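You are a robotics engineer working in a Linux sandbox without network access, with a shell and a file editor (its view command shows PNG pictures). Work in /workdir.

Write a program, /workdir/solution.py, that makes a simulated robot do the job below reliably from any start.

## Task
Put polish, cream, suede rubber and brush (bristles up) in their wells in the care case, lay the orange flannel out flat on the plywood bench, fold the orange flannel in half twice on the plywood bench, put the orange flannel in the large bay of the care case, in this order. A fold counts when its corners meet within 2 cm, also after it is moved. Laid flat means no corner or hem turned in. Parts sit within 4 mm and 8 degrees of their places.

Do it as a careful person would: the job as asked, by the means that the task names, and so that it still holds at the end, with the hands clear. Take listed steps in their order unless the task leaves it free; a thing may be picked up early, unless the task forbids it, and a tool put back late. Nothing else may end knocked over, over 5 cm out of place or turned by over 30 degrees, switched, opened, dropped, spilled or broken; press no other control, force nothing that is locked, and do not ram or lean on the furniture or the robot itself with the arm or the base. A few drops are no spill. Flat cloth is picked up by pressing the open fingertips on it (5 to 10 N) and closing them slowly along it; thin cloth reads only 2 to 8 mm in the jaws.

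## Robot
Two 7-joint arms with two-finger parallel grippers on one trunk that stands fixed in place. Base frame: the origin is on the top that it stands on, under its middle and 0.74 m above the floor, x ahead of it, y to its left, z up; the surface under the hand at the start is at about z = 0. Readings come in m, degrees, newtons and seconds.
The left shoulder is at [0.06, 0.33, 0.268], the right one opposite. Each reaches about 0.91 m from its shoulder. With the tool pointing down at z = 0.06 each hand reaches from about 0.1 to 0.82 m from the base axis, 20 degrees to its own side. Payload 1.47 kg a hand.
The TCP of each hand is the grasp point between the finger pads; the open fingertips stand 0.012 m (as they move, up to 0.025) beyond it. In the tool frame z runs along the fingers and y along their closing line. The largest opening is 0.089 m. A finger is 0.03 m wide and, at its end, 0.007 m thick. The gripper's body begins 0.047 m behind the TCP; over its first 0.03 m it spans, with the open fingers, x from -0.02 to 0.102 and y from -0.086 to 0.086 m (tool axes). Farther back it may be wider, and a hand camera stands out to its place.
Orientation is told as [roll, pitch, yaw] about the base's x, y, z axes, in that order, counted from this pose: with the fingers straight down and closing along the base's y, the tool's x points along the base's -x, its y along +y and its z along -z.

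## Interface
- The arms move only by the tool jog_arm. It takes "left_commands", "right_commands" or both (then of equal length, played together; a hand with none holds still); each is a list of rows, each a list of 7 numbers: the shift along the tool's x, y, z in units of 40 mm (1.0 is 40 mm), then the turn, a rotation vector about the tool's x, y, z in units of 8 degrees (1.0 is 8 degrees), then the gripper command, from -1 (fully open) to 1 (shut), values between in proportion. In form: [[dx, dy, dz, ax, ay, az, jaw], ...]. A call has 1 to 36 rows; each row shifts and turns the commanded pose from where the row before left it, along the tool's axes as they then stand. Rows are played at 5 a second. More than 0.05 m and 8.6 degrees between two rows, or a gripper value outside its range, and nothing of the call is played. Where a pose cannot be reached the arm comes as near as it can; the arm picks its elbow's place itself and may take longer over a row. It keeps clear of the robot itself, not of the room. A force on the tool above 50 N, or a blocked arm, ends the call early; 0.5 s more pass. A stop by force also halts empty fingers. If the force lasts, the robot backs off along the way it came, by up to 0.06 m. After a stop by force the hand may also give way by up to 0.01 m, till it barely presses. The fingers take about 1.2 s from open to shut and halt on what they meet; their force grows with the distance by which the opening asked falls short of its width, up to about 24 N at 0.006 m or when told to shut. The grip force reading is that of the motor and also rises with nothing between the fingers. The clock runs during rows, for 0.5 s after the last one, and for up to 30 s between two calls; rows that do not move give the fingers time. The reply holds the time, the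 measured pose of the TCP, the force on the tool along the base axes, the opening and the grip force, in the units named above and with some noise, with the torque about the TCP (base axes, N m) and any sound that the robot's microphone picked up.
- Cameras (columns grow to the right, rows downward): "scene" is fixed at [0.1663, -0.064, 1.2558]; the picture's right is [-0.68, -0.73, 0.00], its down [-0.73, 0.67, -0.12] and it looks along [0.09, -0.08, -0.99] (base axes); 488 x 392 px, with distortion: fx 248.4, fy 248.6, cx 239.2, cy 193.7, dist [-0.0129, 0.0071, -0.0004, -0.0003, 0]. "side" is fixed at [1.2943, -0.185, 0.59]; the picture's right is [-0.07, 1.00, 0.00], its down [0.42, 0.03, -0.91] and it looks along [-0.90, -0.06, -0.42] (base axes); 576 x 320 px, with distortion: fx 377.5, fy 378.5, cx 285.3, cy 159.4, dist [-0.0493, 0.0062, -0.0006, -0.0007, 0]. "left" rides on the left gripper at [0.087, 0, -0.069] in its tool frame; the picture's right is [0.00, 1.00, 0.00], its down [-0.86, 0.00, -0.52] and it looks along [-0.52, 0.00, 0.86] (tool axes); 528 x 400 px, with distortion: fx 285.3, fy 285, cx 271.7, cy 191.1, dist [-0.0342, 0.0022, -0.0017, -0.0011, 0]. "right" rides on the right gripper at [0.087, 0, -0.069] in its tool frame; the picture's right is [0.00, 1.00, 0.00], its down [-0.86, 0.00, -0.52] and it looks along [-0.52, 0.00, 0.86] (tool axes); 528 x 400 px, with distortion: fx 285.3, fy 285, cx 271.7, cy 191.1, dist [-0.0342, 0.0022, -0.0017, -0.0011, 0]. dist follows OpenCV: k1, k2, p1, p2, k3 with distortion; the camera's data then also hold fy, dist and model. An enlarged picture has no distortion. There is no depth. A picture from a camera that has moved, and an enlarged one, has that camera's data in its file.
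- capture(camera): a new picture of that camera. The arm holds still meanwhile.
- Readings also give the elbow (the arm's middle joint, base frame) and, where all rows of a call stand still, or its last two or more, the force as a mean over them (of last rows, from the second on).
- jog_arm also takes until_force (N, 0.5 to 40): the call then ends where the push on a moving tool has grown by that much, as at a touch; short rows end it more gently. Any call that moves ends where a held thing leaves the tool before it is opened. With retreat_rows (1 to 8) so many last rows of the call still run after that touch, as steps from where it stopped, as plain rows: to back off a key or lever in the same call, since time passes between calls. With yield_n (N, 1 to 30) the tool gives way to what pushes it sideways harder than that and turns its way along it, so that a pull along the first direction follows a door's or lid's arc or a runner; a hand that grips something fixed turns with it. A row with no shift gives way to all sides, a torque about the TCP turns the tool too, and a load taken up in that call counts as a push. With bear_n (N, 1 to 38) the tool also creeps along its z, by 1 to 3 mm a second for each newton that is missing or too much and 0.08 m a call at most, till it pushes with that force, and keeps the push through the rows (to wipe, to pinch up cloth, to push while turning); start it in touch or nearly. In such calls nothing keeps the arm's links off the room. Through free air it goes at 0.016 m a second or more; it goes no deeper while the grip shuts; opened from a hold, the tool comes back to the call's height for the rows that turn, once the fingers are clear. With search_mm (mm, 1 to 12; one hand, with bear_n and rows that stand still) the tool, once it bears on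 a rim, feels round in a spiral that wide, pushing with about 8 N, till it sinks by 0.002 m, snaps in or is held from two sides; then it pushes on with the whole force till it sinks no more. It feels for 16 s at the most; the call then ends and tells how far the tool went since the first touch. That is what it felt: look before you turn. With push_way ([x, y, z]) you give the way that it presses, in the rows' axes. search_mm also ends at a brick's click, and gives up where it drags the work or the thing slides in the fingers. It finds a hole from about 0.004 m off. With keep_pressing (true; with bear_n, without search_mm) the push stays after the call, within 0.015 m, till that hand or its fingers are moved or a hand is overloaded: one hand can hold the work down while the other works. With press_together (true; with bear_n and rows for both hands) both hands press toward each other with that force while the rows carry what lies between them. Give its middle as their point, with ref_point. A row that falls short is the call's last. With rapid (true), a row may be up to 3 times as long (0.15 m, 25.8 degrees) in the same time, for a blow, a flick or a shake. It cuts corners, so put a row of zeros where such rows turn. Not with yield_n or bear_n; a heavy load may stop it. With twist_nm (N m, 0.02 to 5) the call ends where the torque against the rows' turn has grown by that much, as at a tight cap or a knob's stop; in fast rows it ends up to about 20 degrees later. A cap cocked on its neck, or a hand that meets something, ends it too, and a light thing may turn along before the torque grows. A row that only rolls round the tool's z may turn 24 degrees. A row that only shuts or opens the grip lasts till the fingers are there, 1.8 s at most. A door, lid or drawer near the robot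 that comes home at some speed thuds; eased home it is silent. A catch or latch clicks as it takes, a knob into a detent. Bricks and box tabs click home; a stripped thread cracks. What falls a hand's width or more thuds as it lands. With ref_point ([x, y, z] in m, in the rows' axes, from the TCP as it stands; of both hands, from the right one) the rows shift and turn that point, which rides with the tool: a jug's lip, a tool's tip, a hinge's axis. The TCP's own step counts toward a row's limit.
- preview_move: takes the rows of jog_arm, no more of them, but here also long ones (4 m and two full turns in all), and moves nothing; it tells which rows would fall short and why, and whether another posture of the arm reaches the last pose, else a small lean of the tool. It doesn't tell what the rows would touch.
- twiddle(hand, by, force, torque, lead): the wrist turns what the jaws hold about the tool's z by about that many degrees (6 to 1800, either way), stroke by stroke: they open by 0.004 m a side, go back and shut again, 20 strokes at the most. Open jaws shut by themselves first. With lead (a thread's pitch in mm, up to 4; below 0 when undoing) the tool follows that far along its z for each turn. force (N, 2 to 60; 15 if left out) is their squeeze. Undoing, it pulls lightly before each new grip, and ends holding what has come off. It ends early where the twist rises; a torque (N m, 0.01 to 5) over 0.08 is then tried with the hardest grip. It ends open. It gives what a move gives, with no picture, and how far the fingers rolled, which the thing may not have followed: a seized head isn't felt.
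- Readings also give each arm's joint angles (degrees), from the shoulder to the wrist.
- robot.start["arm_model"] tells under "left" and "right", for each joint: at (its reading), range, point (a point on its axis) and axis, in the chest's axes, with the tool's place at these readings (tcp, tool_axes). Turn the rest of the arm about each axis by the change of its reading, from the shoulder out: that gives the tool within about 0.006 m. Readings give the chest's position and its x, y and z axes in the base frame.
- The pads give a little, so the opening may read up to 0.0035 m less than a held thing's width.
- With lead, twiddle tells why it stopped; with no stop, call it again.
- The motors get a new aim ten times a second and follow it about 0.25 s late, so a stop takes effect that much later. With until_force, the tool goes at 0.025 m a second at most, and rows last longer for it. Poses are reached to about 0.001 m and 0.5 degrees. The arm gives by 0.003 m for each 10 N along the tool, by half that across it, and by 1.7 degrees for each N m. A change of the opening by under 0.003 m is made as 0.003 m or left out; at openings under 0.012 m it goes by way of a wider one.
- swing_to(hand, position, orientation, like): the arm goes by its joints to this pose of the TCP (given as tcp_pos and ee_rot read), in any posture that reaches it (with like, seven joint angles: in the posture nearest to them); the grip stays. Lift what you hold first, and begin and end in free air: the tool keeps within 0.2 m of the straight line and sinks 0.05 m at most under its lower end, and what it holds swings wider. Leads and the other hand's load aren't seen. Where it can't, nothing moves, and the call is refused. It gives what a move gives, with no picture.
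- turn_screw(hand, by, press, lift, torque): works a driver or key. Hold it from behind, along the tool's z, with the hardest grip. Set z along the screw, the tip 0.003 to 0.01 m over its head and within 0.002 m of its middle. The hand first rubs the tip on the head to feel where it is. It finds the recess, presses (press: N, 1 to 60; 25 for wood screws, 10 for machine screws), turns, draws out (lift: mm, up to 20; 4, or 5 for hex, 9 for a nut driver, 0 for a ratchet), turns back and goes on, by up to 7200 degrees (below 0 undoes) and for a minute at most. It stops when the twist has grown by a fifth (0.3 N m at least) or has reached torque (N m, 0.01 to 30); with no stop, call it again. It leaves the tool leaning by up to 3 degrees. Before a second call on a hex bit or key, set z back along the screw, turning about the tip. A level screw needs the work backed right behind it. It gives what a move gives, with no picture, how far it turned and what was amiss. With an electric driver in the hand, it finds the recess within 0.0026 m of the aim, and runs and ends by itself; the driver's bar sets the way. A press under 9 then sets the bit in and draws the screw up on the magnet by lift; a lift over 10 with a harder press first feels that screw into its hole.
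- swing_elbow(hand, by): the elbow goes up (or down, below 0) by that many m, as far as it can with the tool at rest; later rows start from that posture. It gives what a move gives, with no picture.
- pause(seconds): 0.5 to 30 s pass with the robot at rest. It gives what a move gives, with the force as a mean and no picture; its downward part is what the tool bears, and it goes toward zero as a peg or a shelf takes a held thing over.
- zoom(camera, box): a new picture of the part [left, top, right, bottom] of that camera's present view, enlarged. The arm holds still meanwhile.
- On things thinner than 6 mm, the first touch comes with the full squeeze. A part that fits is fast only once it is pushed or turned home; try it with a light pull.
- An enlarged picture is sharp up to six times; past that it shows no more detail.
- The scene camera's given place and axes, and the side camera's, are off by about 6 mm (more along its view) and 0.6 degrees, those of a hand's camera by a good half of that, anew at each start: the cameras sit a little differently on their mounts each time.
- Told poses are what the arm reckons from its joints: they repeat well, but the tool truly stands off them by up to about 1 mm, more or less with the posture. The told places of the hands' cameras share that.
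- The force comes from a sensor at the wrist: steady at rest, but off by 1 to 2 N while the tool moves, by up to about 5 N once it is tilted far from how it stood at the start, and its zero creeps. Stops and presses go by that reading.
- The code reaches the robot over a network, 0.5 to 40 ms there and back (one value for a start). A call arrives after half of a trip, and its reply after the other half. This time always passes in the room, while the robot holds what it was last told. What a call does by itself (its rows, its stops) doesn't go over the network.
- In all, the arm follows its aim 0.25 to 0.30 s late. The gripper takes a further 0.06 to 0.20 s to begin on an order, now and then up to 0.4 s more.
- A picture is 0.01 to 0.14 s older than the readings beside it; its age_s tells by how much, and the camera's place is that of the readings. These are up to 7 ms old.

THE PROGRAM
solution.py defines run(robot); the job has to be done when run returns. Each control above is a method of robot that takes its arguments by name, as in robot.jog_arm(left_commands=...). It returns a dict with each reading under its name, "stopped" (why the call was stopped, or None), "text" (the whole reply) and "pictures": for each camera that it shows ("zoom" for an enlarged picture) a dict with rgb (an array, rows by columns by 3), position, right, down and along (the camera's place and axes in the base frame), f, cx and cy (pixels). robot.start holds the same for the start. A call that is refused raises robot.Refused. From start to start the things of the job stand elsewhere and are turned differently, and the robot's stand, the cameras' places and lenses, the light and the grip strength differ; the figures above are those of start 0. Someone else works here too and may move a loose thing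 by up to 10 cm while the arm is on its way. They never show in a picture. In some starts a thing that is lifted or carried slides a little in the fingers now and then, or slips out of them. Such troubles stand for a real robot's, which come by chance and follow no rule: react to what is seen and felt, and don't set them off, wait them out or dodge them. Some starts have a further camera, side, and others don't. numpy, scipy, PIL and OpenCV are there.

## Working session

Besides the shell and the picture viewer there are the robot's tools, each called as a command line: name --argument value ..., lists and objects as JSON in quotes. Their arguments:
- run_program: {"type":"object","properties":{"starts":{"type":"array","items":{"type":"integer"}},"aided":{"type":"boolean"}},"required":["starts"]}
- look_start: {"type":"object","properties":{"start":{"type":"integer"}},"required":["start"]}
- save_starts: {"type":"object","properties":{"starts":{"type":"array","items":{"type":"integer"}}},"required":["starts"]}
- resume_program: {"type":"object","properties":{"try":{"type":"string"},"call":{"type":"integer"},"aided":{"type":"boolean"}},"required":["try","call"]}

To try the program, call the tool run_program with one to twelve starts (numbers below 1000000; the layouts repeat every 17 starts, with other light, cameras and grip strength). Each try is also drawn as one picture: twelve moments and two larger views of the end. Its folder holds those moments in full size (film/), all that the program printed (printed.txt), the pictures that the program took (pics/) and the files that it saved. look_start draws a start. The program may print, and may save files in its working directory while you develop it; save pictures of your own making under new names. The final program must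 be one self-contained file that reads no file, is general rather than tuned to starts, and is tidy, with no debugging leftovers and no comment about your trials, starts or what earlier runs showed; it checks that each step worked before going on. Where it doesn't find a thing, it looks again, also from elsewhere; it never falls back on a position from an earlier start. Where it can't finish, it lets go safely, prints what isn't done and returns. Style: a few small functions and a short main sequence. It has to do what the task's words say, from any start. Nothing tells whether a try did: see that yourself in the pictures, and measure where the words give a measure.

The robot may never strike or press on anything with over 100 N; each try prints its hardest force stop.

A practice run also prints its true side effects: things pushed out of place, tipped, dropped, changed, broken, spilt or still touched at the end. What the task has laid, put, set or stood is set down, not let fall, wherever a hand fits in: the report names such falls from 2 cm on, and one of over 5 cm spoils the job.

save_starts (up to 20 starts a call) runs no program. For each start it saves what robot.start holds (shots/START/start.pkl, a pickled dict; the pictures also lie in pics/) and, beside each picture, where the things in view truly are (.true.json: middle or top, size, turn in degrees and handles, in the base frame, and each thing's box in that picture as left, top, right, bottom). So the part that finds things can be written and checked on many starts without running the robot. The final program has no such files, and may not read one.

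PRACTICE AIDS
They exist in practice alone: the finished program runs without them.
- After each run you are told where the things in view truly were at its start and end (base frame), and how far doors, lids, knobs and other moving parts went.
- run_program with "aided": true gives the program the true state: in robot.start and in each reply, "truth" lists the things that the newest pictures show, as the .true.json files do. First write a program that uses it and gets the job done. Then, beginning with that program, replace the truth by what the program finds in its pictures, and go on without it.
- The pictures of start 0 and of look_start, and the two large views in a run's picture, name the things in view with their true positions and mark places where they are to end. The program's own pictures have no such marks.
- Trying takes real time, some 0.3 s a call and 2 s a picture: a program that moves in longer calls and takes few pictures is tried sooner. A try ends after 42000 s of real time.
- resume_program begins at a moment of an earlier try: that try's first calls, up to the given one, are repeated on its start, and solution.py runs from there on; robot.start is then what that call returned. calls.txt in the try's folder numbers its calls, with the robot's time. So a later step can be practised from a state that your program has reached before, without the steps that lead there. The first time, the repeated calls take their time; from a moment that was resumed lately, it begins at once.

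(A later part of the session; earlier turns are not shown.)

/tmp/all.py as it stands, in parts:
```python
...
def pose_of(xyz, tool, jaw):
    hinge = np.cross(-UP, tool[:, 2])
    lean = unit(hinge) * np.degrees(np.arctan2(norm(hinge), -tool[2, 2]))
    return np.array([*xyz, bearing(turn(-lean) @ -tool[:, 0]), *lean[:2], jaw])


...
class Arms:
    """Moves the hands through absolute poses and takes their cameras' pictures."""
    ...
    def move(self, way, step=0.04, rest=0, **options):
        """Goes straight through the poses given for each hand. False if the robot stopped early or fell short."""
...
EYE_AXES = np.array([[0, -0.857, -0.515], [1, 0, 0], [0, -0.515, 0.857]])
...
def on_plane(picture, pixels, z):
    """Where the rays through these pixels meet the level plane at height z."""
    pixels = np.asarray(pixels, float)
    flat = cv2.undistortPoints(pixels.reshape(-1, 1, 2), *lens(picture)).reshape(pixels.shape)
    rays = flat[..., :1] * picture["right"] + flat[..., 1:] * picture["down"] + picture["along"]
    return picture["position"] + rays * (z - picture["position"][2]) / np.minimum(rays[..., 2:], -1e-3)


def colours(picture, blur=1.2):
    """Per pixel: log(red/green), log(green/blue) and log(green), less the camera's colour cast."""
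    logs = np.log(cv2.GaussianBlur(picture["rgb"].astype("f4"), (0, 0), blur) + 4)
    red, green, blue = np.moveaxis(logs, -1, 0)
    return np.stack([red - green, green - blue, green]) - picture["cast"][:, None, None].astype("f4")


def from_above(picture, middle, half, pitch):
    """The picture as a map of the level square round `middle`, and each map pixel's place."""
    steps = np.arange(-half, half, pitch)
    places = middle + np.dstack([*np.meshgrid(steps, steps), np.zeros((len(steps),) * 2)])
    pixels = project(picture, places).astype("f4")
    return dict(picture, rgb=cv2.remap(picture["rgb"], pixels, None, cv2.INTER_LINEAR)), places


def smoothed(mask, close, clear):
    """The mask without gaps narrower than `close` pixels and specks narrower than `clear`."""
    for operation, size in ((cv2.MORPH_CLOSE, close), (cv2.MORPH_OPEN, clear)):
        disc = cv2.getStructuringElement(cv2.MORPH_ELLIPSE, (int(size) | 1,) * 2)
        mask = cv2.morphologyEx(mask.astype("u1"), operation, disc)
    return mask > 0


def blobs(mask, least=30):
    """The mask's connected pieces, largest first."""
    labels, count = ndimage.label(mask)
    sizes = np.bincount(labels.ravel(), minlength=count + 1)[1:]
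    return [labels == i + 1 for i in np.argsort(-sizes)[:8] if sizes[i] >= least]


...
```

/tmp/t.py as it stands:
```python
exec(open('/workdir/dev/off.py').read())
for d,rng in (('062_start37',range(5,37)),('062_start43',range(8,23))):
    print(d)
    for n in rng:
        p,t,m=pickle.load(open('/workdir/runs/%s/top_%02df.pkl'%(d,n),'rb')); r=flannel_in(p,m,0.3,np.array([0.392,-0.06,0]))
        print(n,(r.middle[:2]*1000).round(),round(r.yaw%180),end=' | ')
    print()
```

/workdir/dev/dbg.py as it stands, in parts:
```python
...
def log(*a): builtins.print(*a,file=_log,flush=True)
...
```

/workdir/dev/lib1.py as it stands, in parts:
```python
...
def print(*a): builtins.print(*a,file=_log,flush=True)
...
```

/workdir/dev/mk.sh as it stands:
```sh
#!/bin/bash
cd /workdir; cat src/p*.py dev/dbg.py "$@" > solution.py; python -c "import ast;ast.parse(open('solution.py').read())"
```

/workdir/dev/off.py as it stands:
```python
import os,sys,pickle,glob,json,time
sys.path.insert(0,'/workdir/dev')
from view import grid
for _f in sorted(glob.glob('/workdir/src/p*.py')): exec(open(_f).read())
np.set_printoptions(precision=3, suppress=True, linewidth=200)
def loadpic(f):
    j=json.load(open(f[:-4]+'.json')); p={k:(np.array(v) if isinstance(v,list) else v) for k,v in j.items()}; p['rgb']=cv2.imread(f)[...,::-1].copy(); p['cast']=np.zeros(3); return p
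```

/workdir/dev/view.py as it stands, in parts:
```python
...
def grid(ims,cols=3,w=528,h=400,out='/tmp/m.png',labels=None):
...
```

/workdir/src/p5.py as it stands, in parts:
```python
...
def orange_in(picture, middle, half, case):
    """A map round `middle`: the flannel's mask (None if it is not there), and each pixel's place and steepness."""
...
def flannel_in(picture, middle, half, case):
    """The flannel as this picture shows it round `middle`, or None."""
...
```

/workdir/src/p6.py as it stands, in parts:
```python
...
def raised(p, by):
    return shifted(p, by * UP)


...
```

```bash
cd /workdir && head -330 runs/096_start120/calls.txt | cut -c1-110 | awk '{printf "%s | ", $0; if (NR%3==0) print ""}' | head -120; ls runs/096_start120/pics | grep png | tr '\n' ' '
```

```text
1 4.2 s swing_to | 2 5.6 s swing_to | 3 5.6 s capture | 
4 7.1 s swing_to | 5 7.1 s zoom | 6 8.4 s swing_to | 
7 8.4 s zoom | 8 10.6 s swing_to | 9 10.6 s preview_move | 
10 11.4 s jog_arm | 11 11.4 s zoom | 12 14.8 s swing_to | 
13 14.8 s zoom | 14 18.1 s swing_to | 15 20.9 s swing_to | 
16 20.9 s zoom | 17 22.9 s swing_to | 18 22.9 s preview_move | 
19 23.7 s jog_arm | 20 23.7 s zoom | 21 27.4 s swing_to | 
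22 27.5 s zoom | 23 31.6 s swing_to | 24 34.4 s swing_to | 
25 34.4 s capture | 26 36.0 s swing_to | 27 36.0 s capture | 
28 37.5 s swing_to | 29 37.5 s capture | 30 39.6 s swing_to | 
31 39.6 s capture | 32 42.6 s swing_to | 33 46.6 s swing_to | 
34 46.7 s capture | 35 48.2 s swing_to | 36 48.2 s preview_move | 
37 49.0 s jog_arm | 38 49.0 s zoom | 39 49.8 s jog_arm | 
40 56.4 s swing_to | 41 56.5 s preview_move | 42 57.2 s jog_arm | 
43 57.2 s zoom | 44 59.2 s jog_arm | 45 63.5 s swing_to | 
46 66.2 s swing_to | 47 66.3 s capture | 48 67.7 s swing_to | 
49 67.7 s preview_move | 50 68.5 s jog_arm | 51 68.5 s zoom | 
52 69.3 s jog_arm | 53 71.3 s swing_to | 54 71.4 s zoom | 
55 73.7 s swing_to | 56 73.7 s preview_move | 57 74.5 s jog_arm | 
58 74.5 s zoom | 59 76.8 s jog_arm | 60 78.3 s swing_to | 
61 78.3 s capture | 62 80.2 s swing_to | 63 80.3 s preview_move | 
64 81.0 s jog_arm | 65 81.1 s zoom | 66 81.9 s jog_arm | 
67 85.4 s swing_to | 68 85.4 s zoom | 69 87.9 s swing_to | 
70 87.9 s zoom | 71 91.0 s swing_to | 72 91.0 s capture | 
73 93.0 s swing_to | 74 93.0 s preview_move | 75 93.8 s jog_arm | 
76 93.8 s zoom | 77 94.6 s jog_arm | 78 96.6 s swing_to | 
79 96.6 s preview_move | 80 97.4 s jog_arm | 81 97.4 s zoom | 
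82 98.2 s jog_arm | 83 101.2 s swing_to | 84 104.7 s swing_to | 
85 104.8 s preview_move | 86 105.5 s jog_arm | 87 105.6 s zoom | 
88 107.7 s jog_arm | 89 110.2 s swing_to | 90 110.2 s zoom | 
91 113.0 s swing_to | 92 113.0 s zoom | 93 119.8 s swing_to | 
94 123.6 s swing_to | 95 123.6 s preview_move | 96 124.5 s jog_arm | 
97 124.6 s preview_move | 98 124.6 s capture | 99 127.0 s jog_arm | 
100 128.9 s jog_arm | 101 131.1 s jog_arm | 102 135.0 s jog_arm | 
103 135.0 s capture | 104 137.0 s jog_arm | 105 139.0 s jog_arm | 
106 140.1 s jog_arm | 107 141.3 s jog_arm | 108 142.5 s jog_arm | 
109 147.0 s swing_to | 110 147.0 s preview_move | 111 148.3 s jog_arm | 
112 148.4 s zoom | 113 149.2 s jog_arm | 114 151.6 s swing_to | 
115 154.7 s swing_to | 116 154.7 s zoom | 117 156.7 s swing_to | 
118 156.7 s zoom | 119 159.3 s swing_to | 120 159.3 s zoom | 
121 167.8 s swing_to | 122 170.5 s swing_to | 123 170.5 s preview_move | 
124 171.3 s jog_arm | 125 171.3 s preview_move | 126 171.3 s capture | 
127 172.9 s jog_arm | 128 174.9 s jog_arm | 129 176.9 s jog_arm | 
130 178.6 s jog_arm | 131 179.8 s jog_arm | 132 181.2 s jog_arm | 
133 182.4 s swing_to | 134 182.4 s preview_move | 135 183.8 s jog_arm | 
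136 183.8 s zoom | 137 184.7 s jog_arm | 138 186.7 s swing_to | 
139 186.7 s zoom | 140 190.0 s swing_to | 141 193.3 s swing_to | 
142 193.4 s preview_move | 143 194.1 s jog_arm | 144 194.2 s zoom | 
145 196.2 s jog_arm | 146 197.8 s swing_to | 147 197.8 s zoom | 
148 205.7 s swing_to | 149 205.8 s preview_move | 150 206.5 s jog_arm | 
151 206.5 s preview_move | 152 206.6 s capture | 153 208.2 s jog_arm | 
154 210.1 s jog_arm | 155 211.9 s jog_arm | 156 216.1 s jog_arm | 
157 216.1 s capture | 158 217.5 s jog_arm | 159 221.5 s jog_arm | 
160 225.4 s jog_arm | 161 227.4 s jog_arm | 162 228.8 s jog_arm | 
163 230.0 s jog_arm | 164 231.2 s jog_arm | 165 235.8 s swing_to | 
166 235.9 s preview_move | 167 237.2 s jog_arm | 168 237.2 s zoom | 
169 238.0 s jog_arm | 170 241.2 s swing_to | 171 245.0 s swing_to | 
172 245.0 s preview_move | 173 245.8 s jog_arm | 174 245.8 s zoom | 
175 246.6 s jog_arm | 176 249.2 s swing_to | 177 249.2 s zoom | 
178 254.1 s swing_to | 179 257.2 s swing_to | 180 257.2 s preview_move | 
181 258.0 s jog_arm | 182 258.0 s preview_move | 183 258.1 s capture | 
184 259.7 s jog_arm | 185 261.6 s jog_arm | 186 263.4 s jog_arm | 
187 267.7 s jog_arm | 188 267.7 s capture | 189 269.1 s jog_arm | 
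190 273.1 s jog_arm | 191 276.9 s jog_arm | 192 278.8 s jog_arm | 
193 279.9 s jog_arm | 194 281.1 s jog_arm | 195 282.4 s jog_arm | 
196 287.0 s swing_to | 197 287.1 s preview_move | 198 288.4 s jog_arm | 
199 288.4 s zoom | 200 289.2 s jog_arm | 201 292.2 s swing_to | 
202 295.2 s swing_to | 203 295.2 s preview_move | 204 296.0 s jog_arm | 
205 296.0 s zoom | 206 296.8 s jog_arm | 207 299.4 s swing_to | 
208 299.4 s zoom | 209 305.1 s swing_to | 210 308.2 s swing_to | 
211 308.2 s preview_move | 212 309.0 s jog_arm | 213 309.0 s preview_move | 
214 309.0 s capture | 215 310.6 s jog_arm | 216 312.6 s jog_arm | 
217 314.4 s jog_arm | 218 319.3 s jog_arm | 219 319.4 s capture | 
220 320.7 s jog_arm | 221 325.5 s jog_arm | 222 329.3 s jog_arm | 
223 331.4 s jog_arm | 224 332.5 s jog_arm | 225 333.7 s jog_arm | 
226 335.2 s jog_arm | 227 339.7 s swing_to | 228 339.8 s preview_move | 
229 341.1 s jog_arm | 230 341.1 s zoom | 231 341.9 s jog_arm | 
232 344.9 s swing_to | 233 347.9 s swing_to | 234 347.9 s preview_move | 
235 348.7 s jog_arm | 236 348.7 s zoom | 237 349.5 s jog_arm | 
238 352.2 s swing_to | 239 352.2 s zoom | 240 357.5 s swing_to | 
241 360.6 s swing_to | 242 360.6 s preview_move | 243 361.4 s jog_arm | 
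244 361.4 s preview_move | 245 361.4 s capture | 246 363.0 s jog_arm | 
247 365.0 s jog_arm | 248 366.8 s jog_arm | 249 371.7 s jog_arm | 
250 371.8 s capture | 251 373.1 s jog_arm | 252 377.9 s jog_arm | 
253 381.7 s jog_arm | 254 383.9 s jog_arm | 255 385.0 s jog_arm | 
256 386.2 s jog_arm | 257 387.5 s jog_arm | 258 391.9 s swing_to | 
259 391.9 s preview_move | 260 393.2 s jog_arm | 261 393.2 s zoom | 
262 394.0 s jog_arm | 263 397.0 s swing_to | 264 400.0 s swing_to | 
265 400.1 s preview_move | 266 400.8 s jog_arm | 267 400.8 s zoom | 
268 401.6 s jog_arm | 269 404.4 s swing_to | 270 404.5 s zoom | 
271 409.3 s swing_to | 272 412.4 s swing_to | 273 412.5 s preview_move | 
274 413.2 s jog_arm | 275 413.3 s preview_move | 276 413.3 s capture | 
277 414.9 s jog_arm | 278 416.9 s jog_arm | 279 418.6 s jog_arm | 
280 422.9 s jog_arm | 281 423.0 s capture | 282 424.4 s jog_arm | 
283 428.4 s jog_arm | 284 432.3 s jog_arm | 285 434.5 s jog_arm | 
286 435.6 s jog_arm | 287 436.8 s jog_arm | 288 438.1 s jog_arm | 
289 442.5 s swing_to | 290 442.5 s preview_move | 291 443.9 s jog_arm | 
292 443.9 s zoom | 293 444.7 s jog_arm | 294 447.7 s swing_to | 
295 450.7 s swing_to | 296 450.7 s preview_move | 297 451.5 s jog_arm | 
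298 451.5 s zoom | 299 452.3 s jog_arm | 300 454.9 s swing_to | 
301 454.9 s zoom | 302 461.8 s swing_to | 303 461.8 s preview_move | 
304 462.6 s jog_arm | 305 462.6 s preview_move | 306 462.6 s capture | 
307 464.2 s jog_arm | 308 466.2 s jog_arm | 309 468.0 s jog_arm | 
310 472.1 s jog_arm | 311 472.2 s capture | 312 474.1 s jog_arm | 
313 476.2 s jog_arm | 314 477.3 s jog_arm | 315 478.5 s jog_arm | 
316 479.4 s jog_arm | 317 480.7 s swing_to | 318 480.7 s preview_move | 
319 482.0 s jog_arm | 320 482.0 s zoom | 321 483.9 s swing_to | 
322 484.0 s zoom | 323 486.0 s swing_to | 324 486.1 s preview_move | 
325 487.0 s jog_arm | 326 487.1 s zoom | 327 489.0 s jog_arm | 
328 490.8 s swing_to | 329 490.8 s zoom | 330 493.5 s swing_to | 
000_left.png 000_right.png 000_scene.png 000_side.png 004_left.png 006_zoom.png 008_zoom.png 013_zoom.png 015_zoom.png 019_zoom.png 024_zoom.png 026_zoom.png 030_left.png 032_left.png 035_left.png 037_left.png 041_right.png 046_zoom.png 052_zoom.png 057_left.png 061_zoom.png 065_zoom.png 070_zoom.png 073_left.png 078_zoom.png 082_zoom.png 084_zoom.png 087_left.png 091_zoom.png 097_zoom.png 104_zoom.png 107_zoom.png 110_zoom.png 117_left.png 124_left.png 134_zoom.png 139_zoom.png 141_zoom.png 143_zoom.png 150_left.png 161_zoom.png 165_zoom.png 170_zoom.png 174_zoom.png 179_right.png 185_right.png 198_zoom.png 204_zoom.png 209_zoom.png 215_right.png 221_right.png 233_zoom.png 240_zoom.png 244_zoom.png 250_right.png 256_right.png 268_zoom.png 275_zoom.png 279_zoom.png 285_right.png 291_right.png 303_zoom.png 309_zoom.png 313_zoom.png 320_right.png 325_right.png 337_zoom.png 343_zoom.png 347_zoom.png 353_left.png 358_left.png 367_zoom.png 369_zoom.png 374_zoom.png 377_zoom.png 383_right.png 388_right.png 398_zoom.png 402_zoom.png 405_zoom.png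 407_zoom.png 413_left.png 426_zoom.png 428_zoom.png 430_zoom.png 432_zoom.png 437_right.png 443_right.png 452_zoom.png 456_zoom.png 459_zoom.png 464_left.png 467_zoom.png 469_zoom.png 512_zoom.png 514_zoom.png 541_zoom.png 543_zoom.png 573_zoom.png 575_zoom.png 599_zoom.png 618_zoom.png 642_zoom.png 656_zoom.png 674_zoom.png 688_zoom.png 702_zoom.png 714_zoom.png 727_zoom.png 731_zoom.png 
```

```bash
cd /workdir && cat dev/view.py | head -30; python - <<'P'
exec(open('/workdir/dev/off.py').read())
F=['150_left','174_zoom','179_right','185_right','198_zoom','215_right','221_right','256_right','291_right','325_right','353_left','358_left']
grid([cv2.imread('/workdir/runs/096_start120/pics/%s.png'%f)[...,::-1] for f in F],4,460,350,labels=F)
P
cp /tmp/m.png /tmp/m1.png; python - <<'P'
exec(open('/workdir/dev/off.py').read())
F=['564_zoom','581_zoom','596_zoom','609_zoom','620_zoom','637_zoom']
print(sorted(os.listdir('/workdir/runs/096_start123/pics'))[-40:])
grid([cv2.imread('/workdir/runs/096_start123/pics/%s.png'%f)[...,::-1] for f in F],3,600,450,labels=F)
P
```

```text
import numpy as np, cv2
def grid(ims,cols=3,w=528,h=400,out='/tmp/m.png',labels=None):
    rows=(len(ims)+cols-1)//cols; W=np.zeros((rows*h,cols*w,3),np.uint8)
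    for k,i in enumerate(ims):
        if i.ndim==2: i=np.dstack([i]*3)
        i=np.clip(i,0,255).astype(np.uint8); s=min(w/i.shape[1],h/i.shape[0]); i=cv2.resize(i,(int(i.shape[1]*s),int(i.shape[0]*s)),interpolation=cv2.INTER_AREA if s<1 else cv2.INTER_LINEAR)
        if labels: cv2.putText(i,str(labels[k]),(3,14),0,0.45,(255,255,0),1)
        W[k//cols*h:k//cols*h+i.shape[0],k%cols*w:k%cols*w+i.shape[1]]=i
    cv2.imwrite(out,W[...,::-1])
['363_zoom.json', '363_zoom.png', '365_zoom.json', '365_zoom.png', '385_zoom.json', '385_zoom.png', '387_zoom.json', '387_zoom.png', '419_zoom.json', '419_zoom.png', '421_zoom.json', '421_zoom.png', '452_zoom.json', '452_zoom.png', '454_zoom.json', '454_zoom.png', '483_zoom.json', '483_zoom.png', '486_zoom.json', '486_zoom.png', '508_zoom.json', '508_zoom.png', '525_zoom.json', '525_zoom.png', '548_zoom.json', '548_zoom.png', '564_zoom.json', '564_zoom.png', '581_zoom.json', '581_zoom.png', '596_zoom.json', '596_zoom.png', '609_zoom.json', '609_zoom.png', '620_zoom.json', '620_zoom.png', '634_zoom.json', '634_zoom.png', '637_zoom.json', '637_zoom.png']
```

View /tmp/m1.png

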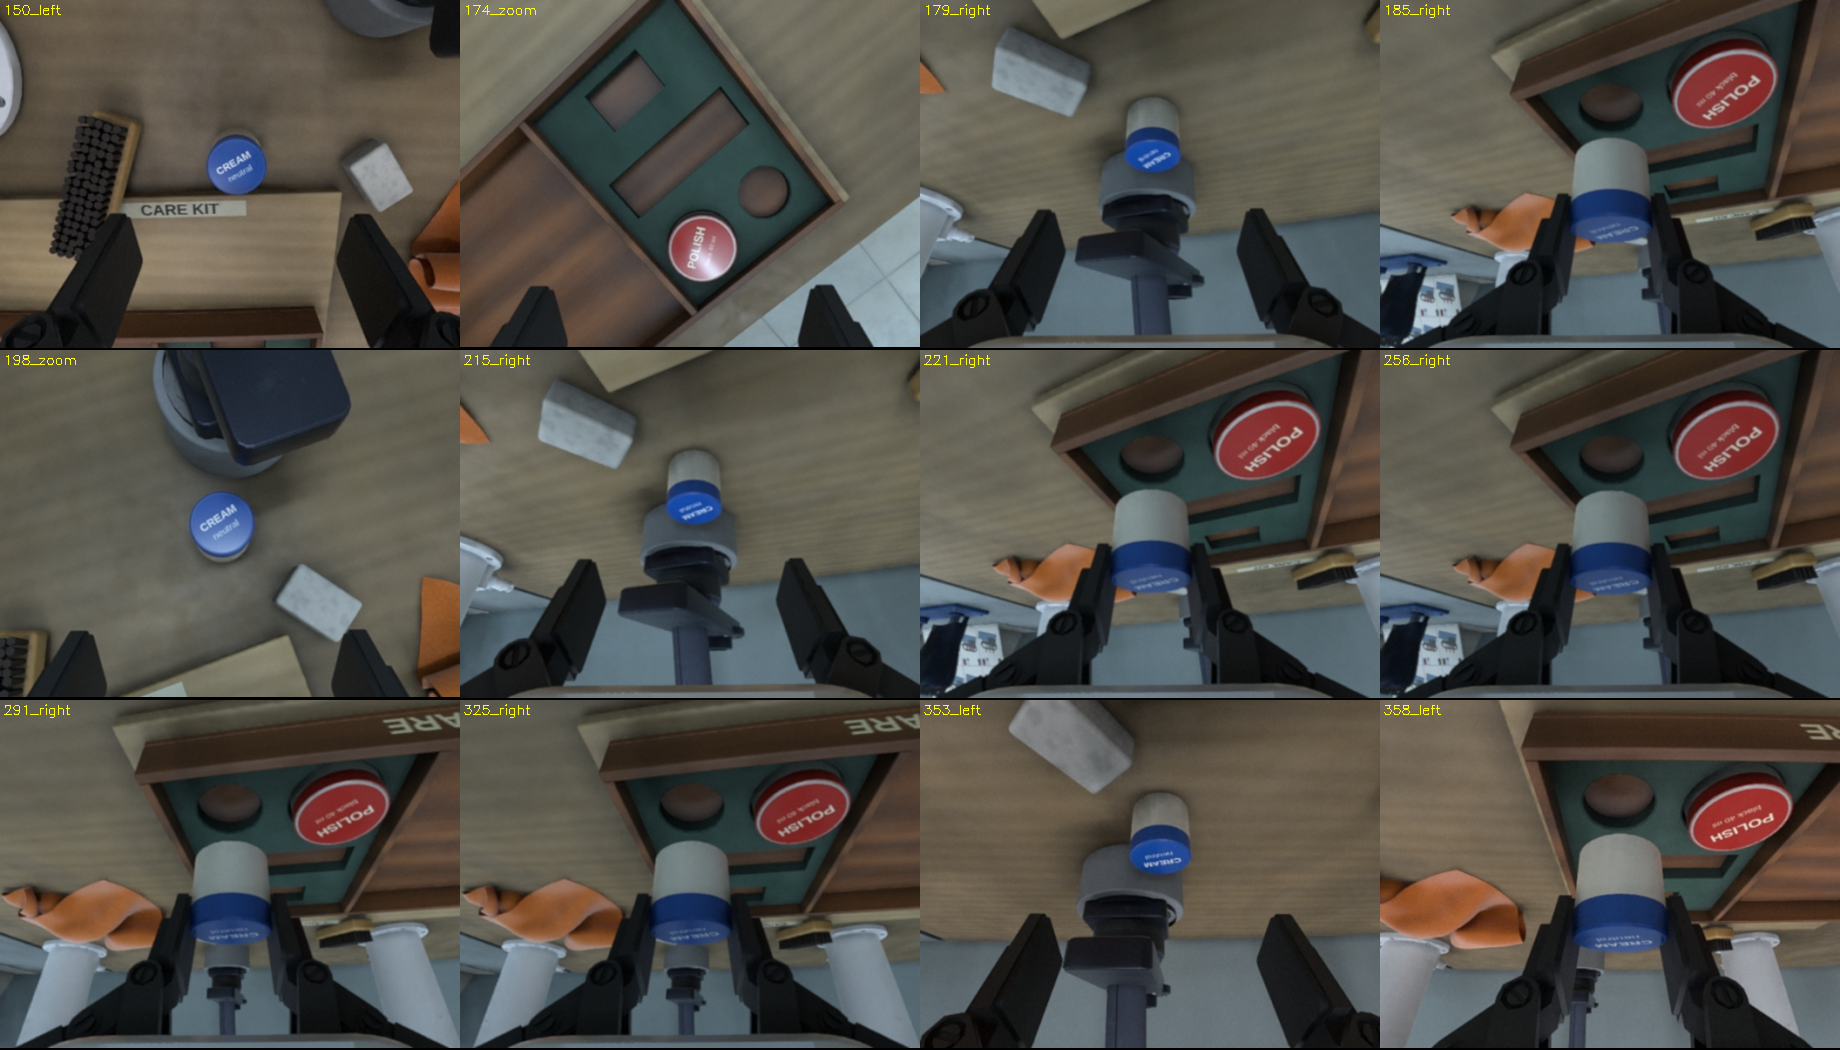

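View /tmp/m.png

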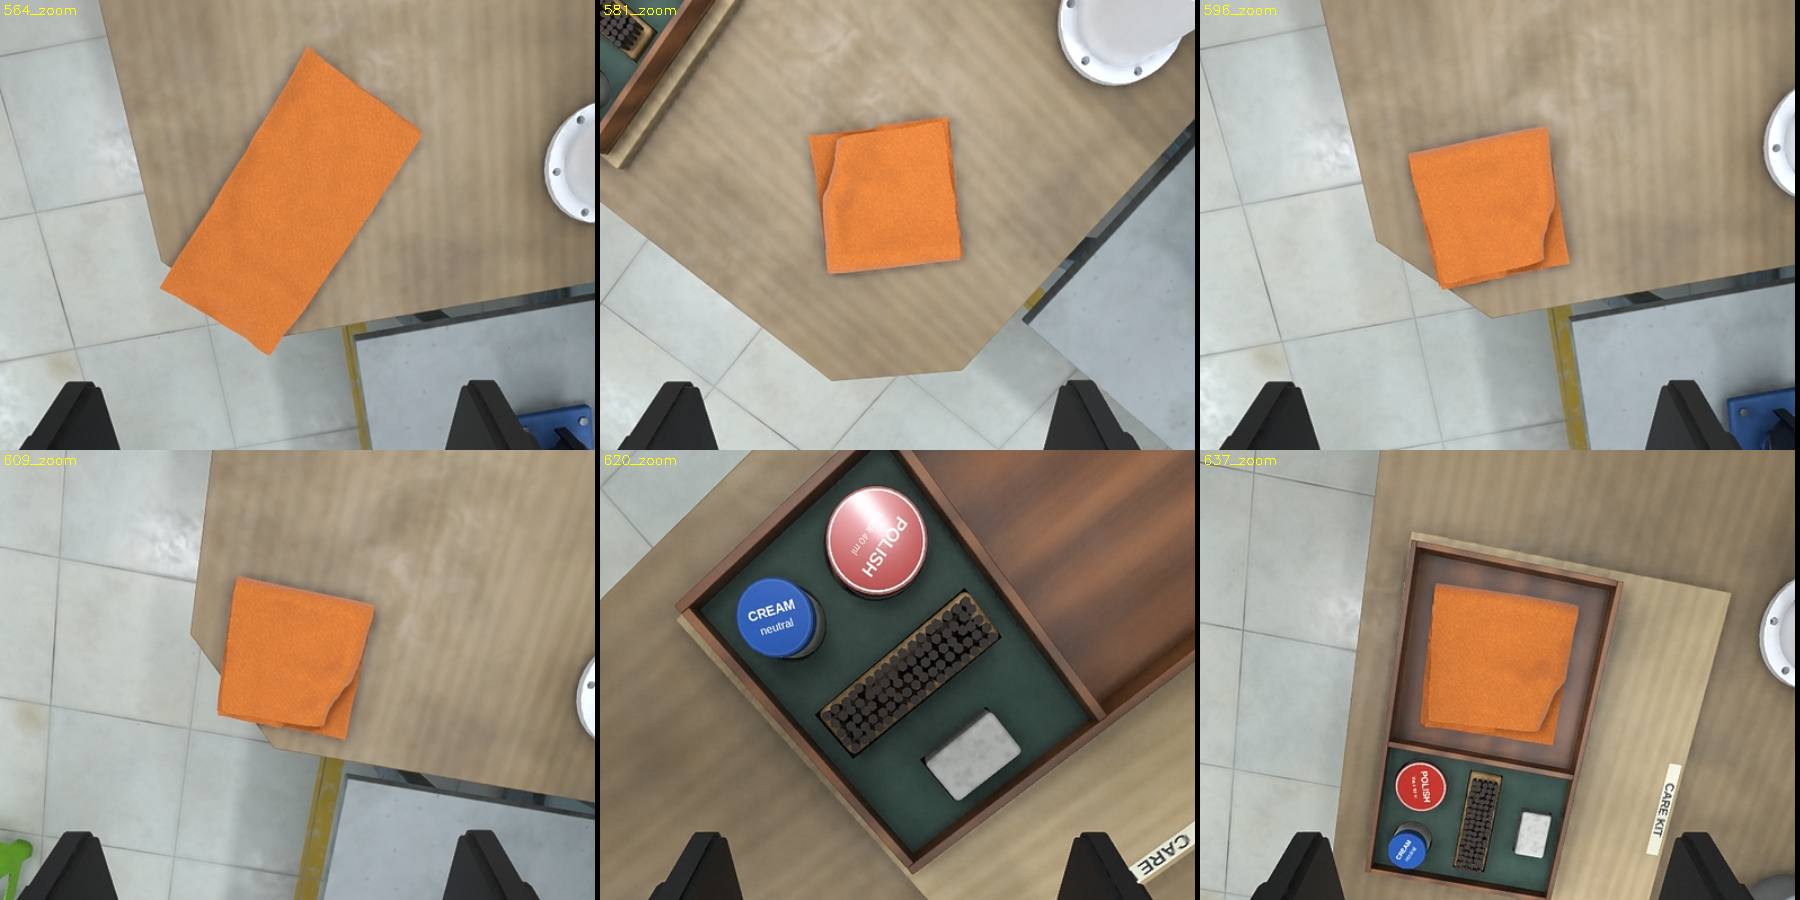

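```bash
cd /workdir && cat src/p2*.py; sed -n 1,60p src/p3*.py; python - <<'P'
exec(open('/workdir/dev/off.py').read())
for f in ['150_left','179_right','185_right','215_right','221_right','291_right','325_right','353_left','358_left']:
    p=loadpic('/workdir/runs/096_start120/pics/%s.png'%f)
    cam=np.c_[p['right'],p['down'],p['along']]; tool=cam@EYE_AXES.T
    tcp=p['position']-tool@np.array([0.087,0,-0.069]); print(f,p['position'],pose_of(tcp,tool,0))
P
```

```text
# ---------------------------------------------------------------- cameras

EYE = np.array([0.087, 0, -0.069])
EYE_AXES = np.array([[0, -0.857, -0.515], [1, 0, 0], [0, -0.515, 0.857]])


def eye(p):
    return p[:3] + axes(p) @ EYE


def remounted(picture, error):
    """The picture with its camera shifted (m) and turned (degrees) along its own axes."""
    frame = np.c_[picture["right"], picture["down"], picture["along"]]
    right, down, along = (frame @ turn(error[3:])).T
    return dict(picture, position=picture["position"] + frame @ error[:3], right=right, down=down, along=along)


def lens(picture):
    matrix = [[picture["f"], 0, picture["cx"]], [0, picture.get("fy", picture["f"]), picture["cy"]], [0, 0, 1]]
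    return np.array(matrix, float), np.array(picture.get("dist", np.zeros(5)), float)


def project(picture, points):
    matrix, (k1, k2, p1, p2, k3) = lens(picture)
    offset = points - picture["position"]
    depth = np.maximum(offset @ picture["along"], 1e-3)
    x, y = offset @ picture["right"] / depth, offset @ picture["down"] / depth
    r = np.minimum(x * x + y * y, 2.5)
    bent = [x * k + 2 * p1 * x * y + p2 * (r + 2 * x * x), y * k + p1 * (r + 2 * y * y) + 2 * p2 * x * y]
    return np.stack(bent, -1) * np.diag(matrix)[:2] + matrix[:2, 2]


def on_plane(picture, pixels, z):
    """Where the rays through these pixels meet the level plane at height z."""
    pixels = np.asarray(pixels, float)
    flat = cv2.undistortPoints(pixels.reshape(-1, 1, 2), *lens(picture)).reshape(pixels.shape)
    rays = flat[..., :1] * picture["right"] + flat[..., 1:] * picture["down"] + picture["along"]
    return picture["position"] + rays * (z - picture["position"][2]) / np.minimum(rays[..., 2:], -1e-3)


def colours(picture, blur=1.2):
    """Per pixel: log(red/green), log(green/blue) and log(green), less the camera's colour cast."""
    logs = np.log(cv2.GaussianBlur(picture["rgb"].astype("f4"), (0, 0), blur) + 4)
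    red, green, blue = np.moveaxis(logs, -1, 0)
    return np.stack([red - green, green - blue, green]) - picture["cast"][:, None, None].astype("f4")


def from_above(picture, middle, half, pitch):
    """The picture as a map of the level square round `middle`, and each map pixel's place."""
    steps = np.arange(-half, half, pitch)
    places = middle + np.dstack([*np.meshgrid(steps, steps), np.zeros((len(steps),) * 2)])
    pixels = project(picture, places).astype("f4")
    return dict(picture, rgb=cv2.remap(picture["rgb"], pixels, None, cv2.INTER_LINEAR)), places


def smoothed(mask, close, clear):
    """The mask without gaps narrower than `close` pixels and specks narrower than `clear`."""
    for operation, size in ((cv2.MORPH_CLOSE, close), (cv2.MORPH_OPEN, clear)):
        disc = cv2.getStructuringElement(cv2.MORPH_ELLIPSE, (int(size) | 1,) * 2)
        mask = cv2.morphologyEx(mask.astype("u1"), operation, disc)
    return mask > 0


def blobs(mask, least=30):
    """The mask's connected pieces, largest first."""
    labels, count = ndimage.label(mask)
    sizes = np.bincount(labels.ravel(), minlength=count + 1)[1:]
    return [labels == i + 1 for i in np.argsort(-sizes)[:8] if sizes[i] >= least]


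def border(mask):
    """The outer edge of a mask's largest piece as an index, in order round it."""
    contours, _ = cv2.findContours(mask.astype("u1"), cv2.RETR_EXTERNAL, cv2.CHAIN_APPROX_NONE)
    return tuple(max(contours, key=len)[:, 0, ::-1].T)


def rectangle(points):
    """The rectangle that best fits an outline: (x, y, yaw of the long side) and its two sides."""
    def misfit(box):
        local = (points[:, :2] * 1000 - box[:2]) @ turn(box[2] * UP)[:2, :2]
        return (np.abs(local) - box[3:] / 2).max(1)

    centre, size, yaw = cv2.minAreaRect(points[:, :2].astype("f4") * 1000)
    x, y, yaw, *size = least_squares(misfit, np.r_[centre, yaw, size], loss="cauchy").x
    return np.array([x / 1000, y / 1000, wrap(yaw + 90 * (size[0] < size[1]), 180)]), np.sort(size)[::-1] / 1000


def view_pose(at, yaw, height, slant):
    """The camera looks at a point from this height, `slant` degrees off the vertical."""
    p = pose([0, 0, 0], yaw, OPEN, 20 - slant, yaw + 180)
    sight = heading(yaw) * np.tan(np.radians(slant)) - UP
    return shifted(p, at - sight * height - axes(p) @ EYE)


def views(arms, at, height, half=None, hands=SIDE, slants=(-28, -15, 15, 28)):
    """Yields pictures of a point from one handy place after another, each well apart from the last."""
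    options = [(hand, view_pose(at, yaw, height, slant))
               for hand in hands for yaw in wrist_yaws(hand, 0, 20) for slant in slants]
    others = {**PARK, **{hand: arms.at[hand] for hand in arms.holding}}
    options = [(min(0.04, room({**others, hand: p})), hand, p) for hand, p in options if hand not in arms.holding]
    options = [(margin + 0.2 * min(0, SIDE[hand] * p[1] + 0.08), hand, p) for margin, hand, p in options if margin > 0]
    while options:
        _, hand, p = max(options, key=lambda o: o[0] - 0.02 * norm((o[2] - arms.at[o[1]])[:3])
                         - 0.00005 * norm((o[2] - arms.at[o[1]])[3:6]))
        if arms.travel({hand: p}):
            yield arms.picture(hand, at if half else None, half)
            options = [o for o in options if norm(eye(o[2]) - eye(p)) > 0.45 * height]
        else:
            options = [o for o in options if o[1] != hand or norm((o[2] - p)[:3]) > 0.05 or abs(o[2][3] - p[3]) > 45]


# ---------------------------------------------------------------- the case

BOARD_TOP, CASE_FLOOR, INSERT_TOP = 0.012, 0.017, 0.027
INSERT_COLOUR = np.array([-0.26, 0.08])
INSERT_SIZE = np.array([0.196, 0.138])
# Places in the case's own frame: from the insert's middle, y away from the large bay.
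WELLS = {"polish": [0.060, -0.032], "cream": [0.060, 0.034], "rubber": [-0.0705, 0], "brush": [-0.008, 0]}
BAY, BESIDE_CASE = [0, -0.173], [-0.085, 0.235]
SEARCH_SPOTS = np.array([[.36, -.1, 0], [.2, 0, 0], [.3, -.3, 0], [.35, .2, 0], [.2, -.15, 0], [.48, -.2, 0],
                         [.35, -.48, 0], [.4, .36, 0], [.1, .12, 0], [.1, -.14, 0]])


def in_case(case, xy, z):
    """A point of the case, which is given as (x, y, yaw), in the base frame."""
    return [case[0], case[1], z] + turn(case[2] * UP) @ [xy[0], xy[1], 0]


def is_green(colour):
    return ndimage.binary_opening((colour[0] < -0.09) & (colour[1] > -0.08) & (colour[1] < 0.3), iterations=2)


def insert_in(picture, middle, half=0.15, pitch=0.0005):
    """The largest green patch round a point: its mask, and the map's colours and places."""
    plan, places = from_above(picture, np.r_[middle[:2], INSERT_TOP], half, pitch)
    colour = colours(plan)
    green = blobs(is_green(colour), 0.003 / pitch**2)
    return green[0] if green else np.zeros(colour[0].shape, bool), colour, places


def wells_in(picture, case):
    """The pixel of each empty well's middle, at half its depth."""
    green, colour, places = insert_in(picture, case)
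    floors = blobs(ndimage.binary_fill_holes(green) & (colour[0] > 0.03), 3000)
    middles = [places[floor].mean(0) for floor in floors]
    return {name: project(picture, middle) for name, xy in WELLS.items() for middle in middles
            if norm(middle - in_case(case, xy, INSERT_TOP)) < 0.025}


def case_near(arms, guess, hands):
    """Measures the case's (x, y, yaw) from straight above its insert; None if it is not there."""
    for _ in range(3):
        picture = next(views(arms, np.r_[guess[:2], INSERT_TOP], 0.26, 0.13, hands, slants=(0,)), None)
        green, _, places = insert_in(picture, guess) if picture else (np.zeros(1), 0, 0)
        if not green.any():
            return None
        case, size = rectangle(places[border(green)])
        if norm(case[:2] - guess[:2]) < 0.02 and np.abs(size - INSERT_SIZE).max() < 0.016:
            return case
        guess = case
    return None


def find_case(arms, guess=None, hands=SIDE):
    """Measures the case where it was last seen, or else looks for it all over the bench."""
    case = None if guess is None else case_near(arms, guess, hands)
    for spot in np.r_[SEARCH_SPOTS, SEARCH_SPOTS[:4]]:
        for picture in itertools.islice(views(arms, spot, 0.3), int(case is None)):
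            green, _, places = insert_in(picture, spot, 0.3, 0.002)
            case = case_near(arms, places[green].mean(0), hands) if green.any() else None
    if case is None:
150_left [ 0.082 -0.105  0.207] [ 0.15  -0.107  0.119 -1.669  0.754 14.034  0.   ]
179_right [ 0.213 -0.091  0.137] [  0.112  -0.051   0.114 158.216   9.636  24.519   0.   ]
185_right [ 0.552 -0.117  0.141] [  0.452  -0.076   0.117 157.717   9.832  23.768   0.   ]
215_right [ 0.216 -0.088  0.137] [  0.115  -0.049   0.113 158.984   9.555  24.427   0.   ]
221_right [ 0.553 -0.117  0.139] [  0.453  -0.076   0.116 157.407  10.011  24.109   0.   ]
291_right [ 0.56  -0.091  0.139] [  0.452  -0.077   0.116 172.322   3.421  26.037   0.   ]
325_right [ 0.559 -0.09   0.142] [  0.452  -0.076   0.118 172.723   3.499  25.521   0.   ]
353_left [ 0.226 -0.041  0.137] [  0.118  -0.033   0.114 176.049   1.998  26.166   0.   ]
358_left [ 0.563 -0.075  0.141] [  0.454  -0.075   0.118 179.847  -0.151  26.074   0.   ]
```

```bash
cd /workdir && cat > dev/ridges.py <<'P'
"""ridges.py RUN... : ridge of every quarter-folded look"""
exec(open('/workdir/dev/off.py').read())
from multiprocessing import Pool
def one(d):
    P=sorted(glob.glob(d+'/pics/*zoom.png'),key=lambda f:int(f.split('/')[-1].split('_')[0]))[-9:]; L=[]
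    for f in P:
        j=json.load(open(f[:-4]+'.json'))
        if j['position'][2]<0.45: continue
        p=loadpic(f); col=colours(p); b=blobs(smoothed((col[0]>0.33)&(col[1]>0.5),3,5),500)
        if not b: continue
        c=on_plane(p,np.argwhere(b[0]).mean(0)[::-1],0.002); bay=c[1]<-0.05
        if bay: c=on_plane(p,np.argwhere(b[0]).mean(0)[::-1],0.02)
        globals()['on_case']=lambda pl,case: np.full(pl.shape[:-1],bay)
        fl=flannel_in(p,c,0.2,None)
        if fl and fl.size[0]<0.18 and fl.size[1]>0.125:
            m,pl,st=orange_in(p,c,0.13,None)
            L.append((f,bay,fl.size,fl.dent,fl.ridge,m,st,from_above(p,c,0.13,0.001)[0]['rgb']))
    return L
D=[d for r in sys.argv[1:] for d in sorted(glob.glob('/workdir/runs/%s_start*'%r))]
with Pool(4) as pool: R=pool.map(one,D)
for d,L in zip(D,R): print(d[-12:],' '.join('%s%.3f'%('B' if l[1] else '',l[4]) for l in L))
pickle.dump(R,open('/tmp/ridges.pkl','wb'))
P
ls runs | cut -d_ -f1 | uniq -c | awk '$1>=6{printf "%s(%s) ",$2,$1}'; echo; python dev/ridges.py 088 096
```

```text
004(6) 010(12) 014(6) 015(6) 047(6) 050(10) 051(12) 052(12) 055(12) 056(10) 057(12) 059(12) 060(12) 061(12) 062(12) 064(10) 065(12) 066(12) 069(10) 080(12) 088(12) 096(12) 
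088_start100 0.133 0.082 0.076 B0.037
088_start101 0.089 0.074 0.074 B0.065
088_start102 
088_start103 0.138 0.105 0.114 0.113 B0.037
088_start104 
088_start105 0.068 0.033 0.034 B0.029
088_start106 0.090 0.064 0.061 B0.025
088_start107 0.132 0.090 0.078 B0.057
088_start108 0.080 0.052 0.053 B0.044
088_start109 0.050 0.029 0.026 B0.020
088_start110 0.118 0.090 0.085 B0.047
088_start111 0.132 0.093 0.089 B0.033
096_start112 0.078 0.066 0.063 B0.038
096_start113 0.055 0.035 0.033 B0.029
096_start114 0.089 0.045 0.036 B0.023
096_start115 0.149 0.118 0.109 B0.020
096_start116 0.080 0.049 0.047 B0.028
096_start117 0.089 0.061 0.051 B0.033
096_start118 0.161 0.120 0.108 B0.031
096_start119 0.122 0.096 0.095 B0.062
096_start120 0.089 0.065 0.068 B0.020
096_start121 0.150 0.073 0.071 B0.031
096_start122 0.106 0.063 0.058 B0.031
096_start123 0.172 0.137 0.150 B0.047
```

```bash
cd /workdir && cat dev/d2.py dev/t.py; cat dev/r7.py; nproc; ls runs/096_start123/pics | grep -c side
```

```text
import traceback
FILM=[]
def tr(): return TRUTH.get('orange flannel')
def corners(): return np.array(tr()['own_corners']) if tr() else np.zeros((4,3))
def keep(im,tag):
    im=im.copy(); cv2.putText(im,tag,(3,im.shape[0]-8),0,0.7*im.shape[0]/330,(255,255,255),2); cv2.imwrite('f%02d.jpg'%len(FILM),im[...,::-1]); FILM.append(tag)
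def truth_text():
    if not tr(): return ''
    C=corners(); o=tr()['lies_open']; g=sorted(round(1000*norm(C[i]-C[j])) for i,j in itertools.combinations(range(4),2))
    if 0.4<o<0.6 and g[1]<70:
        P=sorted(itertools.combinations(range(4),2),key=lambda p:norm(C[p[0]]-C[p[1]]))[:2]; P.sort(key=lambda p:-C[p[0]][1])
        return 'open %.2f top-low %s'%(o,[(np.sign(C[j][2]-C[i][2]+1e-6)*(C[j]-C[i])*1000).round().astype(int).tolist() for i,j in P])
    if g[-1]<70: return 'open %.2f G %d %s'%(o,g[-1],np.c_[((C-C.mean(0))@turn(45*UP))[:,:2]*1000,C[:,2]*1000].round().astype(int).tolist())
    return 'open %.2f g %s z %s'%(o,g[:2],(C[:,2]*1000).round().astype(int).tolist())
LASTF=[None]
_fi=flannel_in
def flannel_in(picture,middle,half,case):
    r=_fi(picture,middle,half,case); LASTF[0]=(picture,middle,r); return r
def show(tag):
    picture,middle,r=LASTF[0]
    if r is None: keep(picture['rgb'],tag+' none'); return
    half=max(0.12,r.size[0]*0.68); plan,pl=from_above(picture,r.middle+0.002*UP,half,half/165); im=plan['rgb'].copy(); px=lambda q:tuple(((q-pl[0,0])[:2]/(half/165)).round().astype(int).tolist())
    if tr():
        for i,k in enumerate(on_plane(picture,project(picture,corners()),0.002)): cv2.circle(im,px(k),3,(0,255,255),1)
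    for t in r.tips[:6]: cv2.putText(im,'%.0f'%t.doubt,px(t.at-0.012*heading(t.into)),0,0.5,(255,255,255),1)
    n=len(FILM); keep(im,'%d %s %.2f'%(n,tag,tr()['lies_open'] if tr() else 0)); pickle.dump((picture,tr(),middle),open('top_%02d%s.pkl'%(n,tag),'wb'))
    log('#%d %s t%.0f'%(n,tag,ARMS[0].robot.clock),(r.size*1000).round().astype(int).tolist(),'dent %.0f r%.0f s%.0f'%(r.dent*1000,r.ridge*100,r.share*100),[k for k in range(3) if has_shape(r,k)],truth_text())
_ff=find_flannel
def find_flannel(*a):
    r=_ff(*a); show('f')
    if len(FILM)>LIMIT or ARMS[0].robot.clock>TMAX: raise Unfinished('practice limit')
    return r
LIMIT=40; TMAX=1500
_trl=trail
def trail(*a):
    log('   TRAIL'); return _trl(*a)
PAIR=['']; SP=[0]
_hs=hem_spots
def hem_spots(tips,m):
    a,b=tips
    p=LASTF[0][0]; K=on_plane(p,project(p,corners()),0.002)
    nm=lambda q:('abcd'[np.argmin(norm((K-q.at)[:,:2]))] if norm((K-q.at)[:,:2]).min()<0.015 else 'F')+'%.0f'%q.doubt
    PAIR[0]='%s-%s'%(nm(a),nm(b)); PAIR[0]+='<' if m[0][0]>0.035 else '>' if m[1][0]>0.035 else ''; SP[0]=_hs(tips,m); return SP[0]
def mishap_logged(name):
    f=globals()[name]
    def g(*a):
        log(name) if name!='flatten' else 0
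        try: return f(*a)
        except Mishap as e:
            tb=traceback.extract_tb(e.__traceback__); log('  MISHAP t%.0f'%ARMS[0].robot.clock,'>'.join('%s:%d'%(t.name,t.lineno) for t in tb[1:] if t.name!='g'),[a[0].width(h) for h in SIDE]); raise
    globals()[name]=g
for _n in ('flatten','fold_once','fold_again','put_in_bay'): mishap_logged(_n)
_pi=pinch
_pr=press
Z={}
def standing(p): return fingertips(p)[2] - 0.012 * abs(axes(p)[2, 0])
def press(arms,poses,f):
    t=arms.robot.clock; _pr(arms,poses,f); Z.clear()
    if min(arms.force(h)[2] for h in poses)<0.7*f or arms.robot.clock-t>12: log('   PRESS',f,'%.0fs'%(arms.robot.clock-t),[arms.force(h)[2] for h in poses])
    pass; Z.update({h[0]+('%d'%round(float(norm(arms.at[h][4:6]))/12) if norm(arms.at[h][4:6])>6 else ''):round(1000*float(standing(arms.at[h])),1) for h in poses})
def pinch(arms,poses,*a):
    r=None; PAIR[0]+=''.join('/%d'%wrap(q[3]-90-SP[0][h].into,180).round() for h,q in poses.items()).replace('/0/0','') if PAIR[0] else ''
    try: _pi(arms,poses,*a); r=1
    finally: log('   pinch' if r else '   NOPINCH',PAIR[0],' '.join('%s=%s'%z for z in Z.items()),[round(1000*arms.width(h),1) for h in poses if arms.width(h)<0.03]); PAIR[0]=''
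_sq=squeeze
def squeeze(arms,hands,jaws,force):
    _sq(arms,hands,jaws,force)
    if force==8 and min(arms.width(h) for h in hands)<=PLEAT: log('   empty%d'%(jaws[0]*1000),[round(1000*arms.width(h),1) for h in hands])
_st=stretch
def stretch(arms,s,m):
    r=_st(arms,s,m)
    if abs(r-0.26)>0.008: log('   sp %.0f>%.0f'%(1000*s,1000*r))
    return r
_sp=spread
def spread(arms,site,spots,final):
    r=_sp(arms,site,spots,final)
    if r and final: log('   EDGE')
    return r
_pn=pin
def pin(a,w):
    _pn(a,w)
_be=begin
def begin(arms,o):
    r=_be(arms,o)
    if r is None: log('   no:'+PAIR[0]); PAIR[0]=''
    return r
_fs=find_site
def find_site(arms,case):
    r=_fs(arms,case); c=np.array(TRUTH['wooden care case']['centre']) if 'wooden care case' in TRUTH else np.r_[case[:2]-[0,0.1],0]
    log('site',case.round(3),'edge err out/along',((r.edge-c-[0.1005,0.5675,0])@turn(45*UP)*1000)[:2].round(1),'front err %.1f'%(1000*(r.place[0]+FRONT-c[0]-0.155)),'cast',arms.cast,'mount',arms.mount); return r
_gf=grip_faces
def grip_faces(arms,*a): r=_gf(arms,*a); log('   faces',arms.width('left'),arms.force('left')); return r
_run=run
def run(robot):
    _run(robot); log('END t%.0f'%ARMS[0].robot.clock,truth_text())
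TMAX=2200
def run(robot):
    arms=Arms(robot)
    try:
        case=find_case(arms,np.array([0.392,-0.06,0]))
        for h in SIDE: calibrate(arms,h,case)
        parts={'polish':(np.array([0.22,-0.31,0.03]),np.eye(3))}
        parts['brush']=np.array(TRUTH[TN['brush']]['centre']),np.eye(3)
        parts['brush']=find_part(arms,'brush',parts,case)
        parts['polish']=find_part(arms,'polish',parts,case)
        pack(arms,'polish',parts,case)
    except Unfinished as e: log('UNFINISHED',e)
    arms.travel({})
2
2
```

```bash
cd /workdir && grep -n "def resumed" -A12 dev/*.py | head -40; cat > dev/r9.py <<'P'
def run(robot):
    arms=Arms(robot); arms.at['right'][6]=0; arms.holding.add('right')
    log(robot.start['text'][:1500])
    for k in range(14):
        ok=arms.move({'right':raised(arms.at['right'],-0.004)},step=0.004,rest=3,until_force=12)
        L=arms.last; log(ok,L['right_tcp_pos'],L['right_ee_rot'],L['right_ft_force'],L['right_wrist_torque'],L['right_joint angles'],L['stopped'])
        if k in (0,4,8): arms.robot.capture(camera='side')
        if not ok: break
    arms.robot.capture(camera='side')
P
dev/mk.sh dev/d2.py dev/r9.py
```

```text
dev/rs.py:14:def resumed(robot):
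dev/rs.py-15-    arms=Arms(robot); t=robot.start['clock']; case,e,f,cast,mount=STATES[min(STATES,key=lambda k:abs(k-t))]
dev/rs.py-16-    arms.cast={k:np.array(v) for k,v in cast.items()}; arms.mount={k:np.array(v) for k,v in mount.items()}; case=np.array(case)
dev/rs.py-17-    c=np.array([min((0.392,0.442),key=lambda x:abs(x-case[0])),min((-0.16,-0.21),key=lambda y:abs(y-case[1]+0.1)),0])
dev/rs.py-18-    edge=c+[0.1005,0.5675,0]+turn(45*UP)@np.r_[e,0]/1000
dev/rs.py-19-    return arms,Site(case,edge,np.array([c[0]+0.155+f/1000-FRONT,max(edge[1]-0.2,case[1]+0.245),0]))
dev/rs.py-20-''')
dev/rs.py-21-k=sorted(S); print('closest clocks',min(b-a for a,b in zip(k,k[1:])))
--
dev/states.py:3:def resumed(robot):
dev/states.py-4-    arms=Arms(robot); t=robot.start['clock']; case,e,f,cast,mount=STATES[min(STATES,key=lambda k:abs(k-t))]
dev/states.py-5-    arms.cast={k:np.array(v) for k,v in cast.items()}; arms.mount={k:np.array(v) for k,v in mount.items()}; case=np.array(case)
dev/states.py-6-    c=np.array([min((0.392,0.442),key=lambda x:abs(x-case[0])),min((-0.16,-0.21),key=lambda y:abs(y-case[1]+0.1)),0])
dev/states.py-7-    edge=c+[0.1005,0.5675,0]+turn(45*UP)@np.r_[e,0]/1000
dev/states.py-8-    return arms,Site(case,edge,np.array([c[0]+0.155+f/1000-FRONT,max(edge[1]-0.2,case[1]+0.245),0]))
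```

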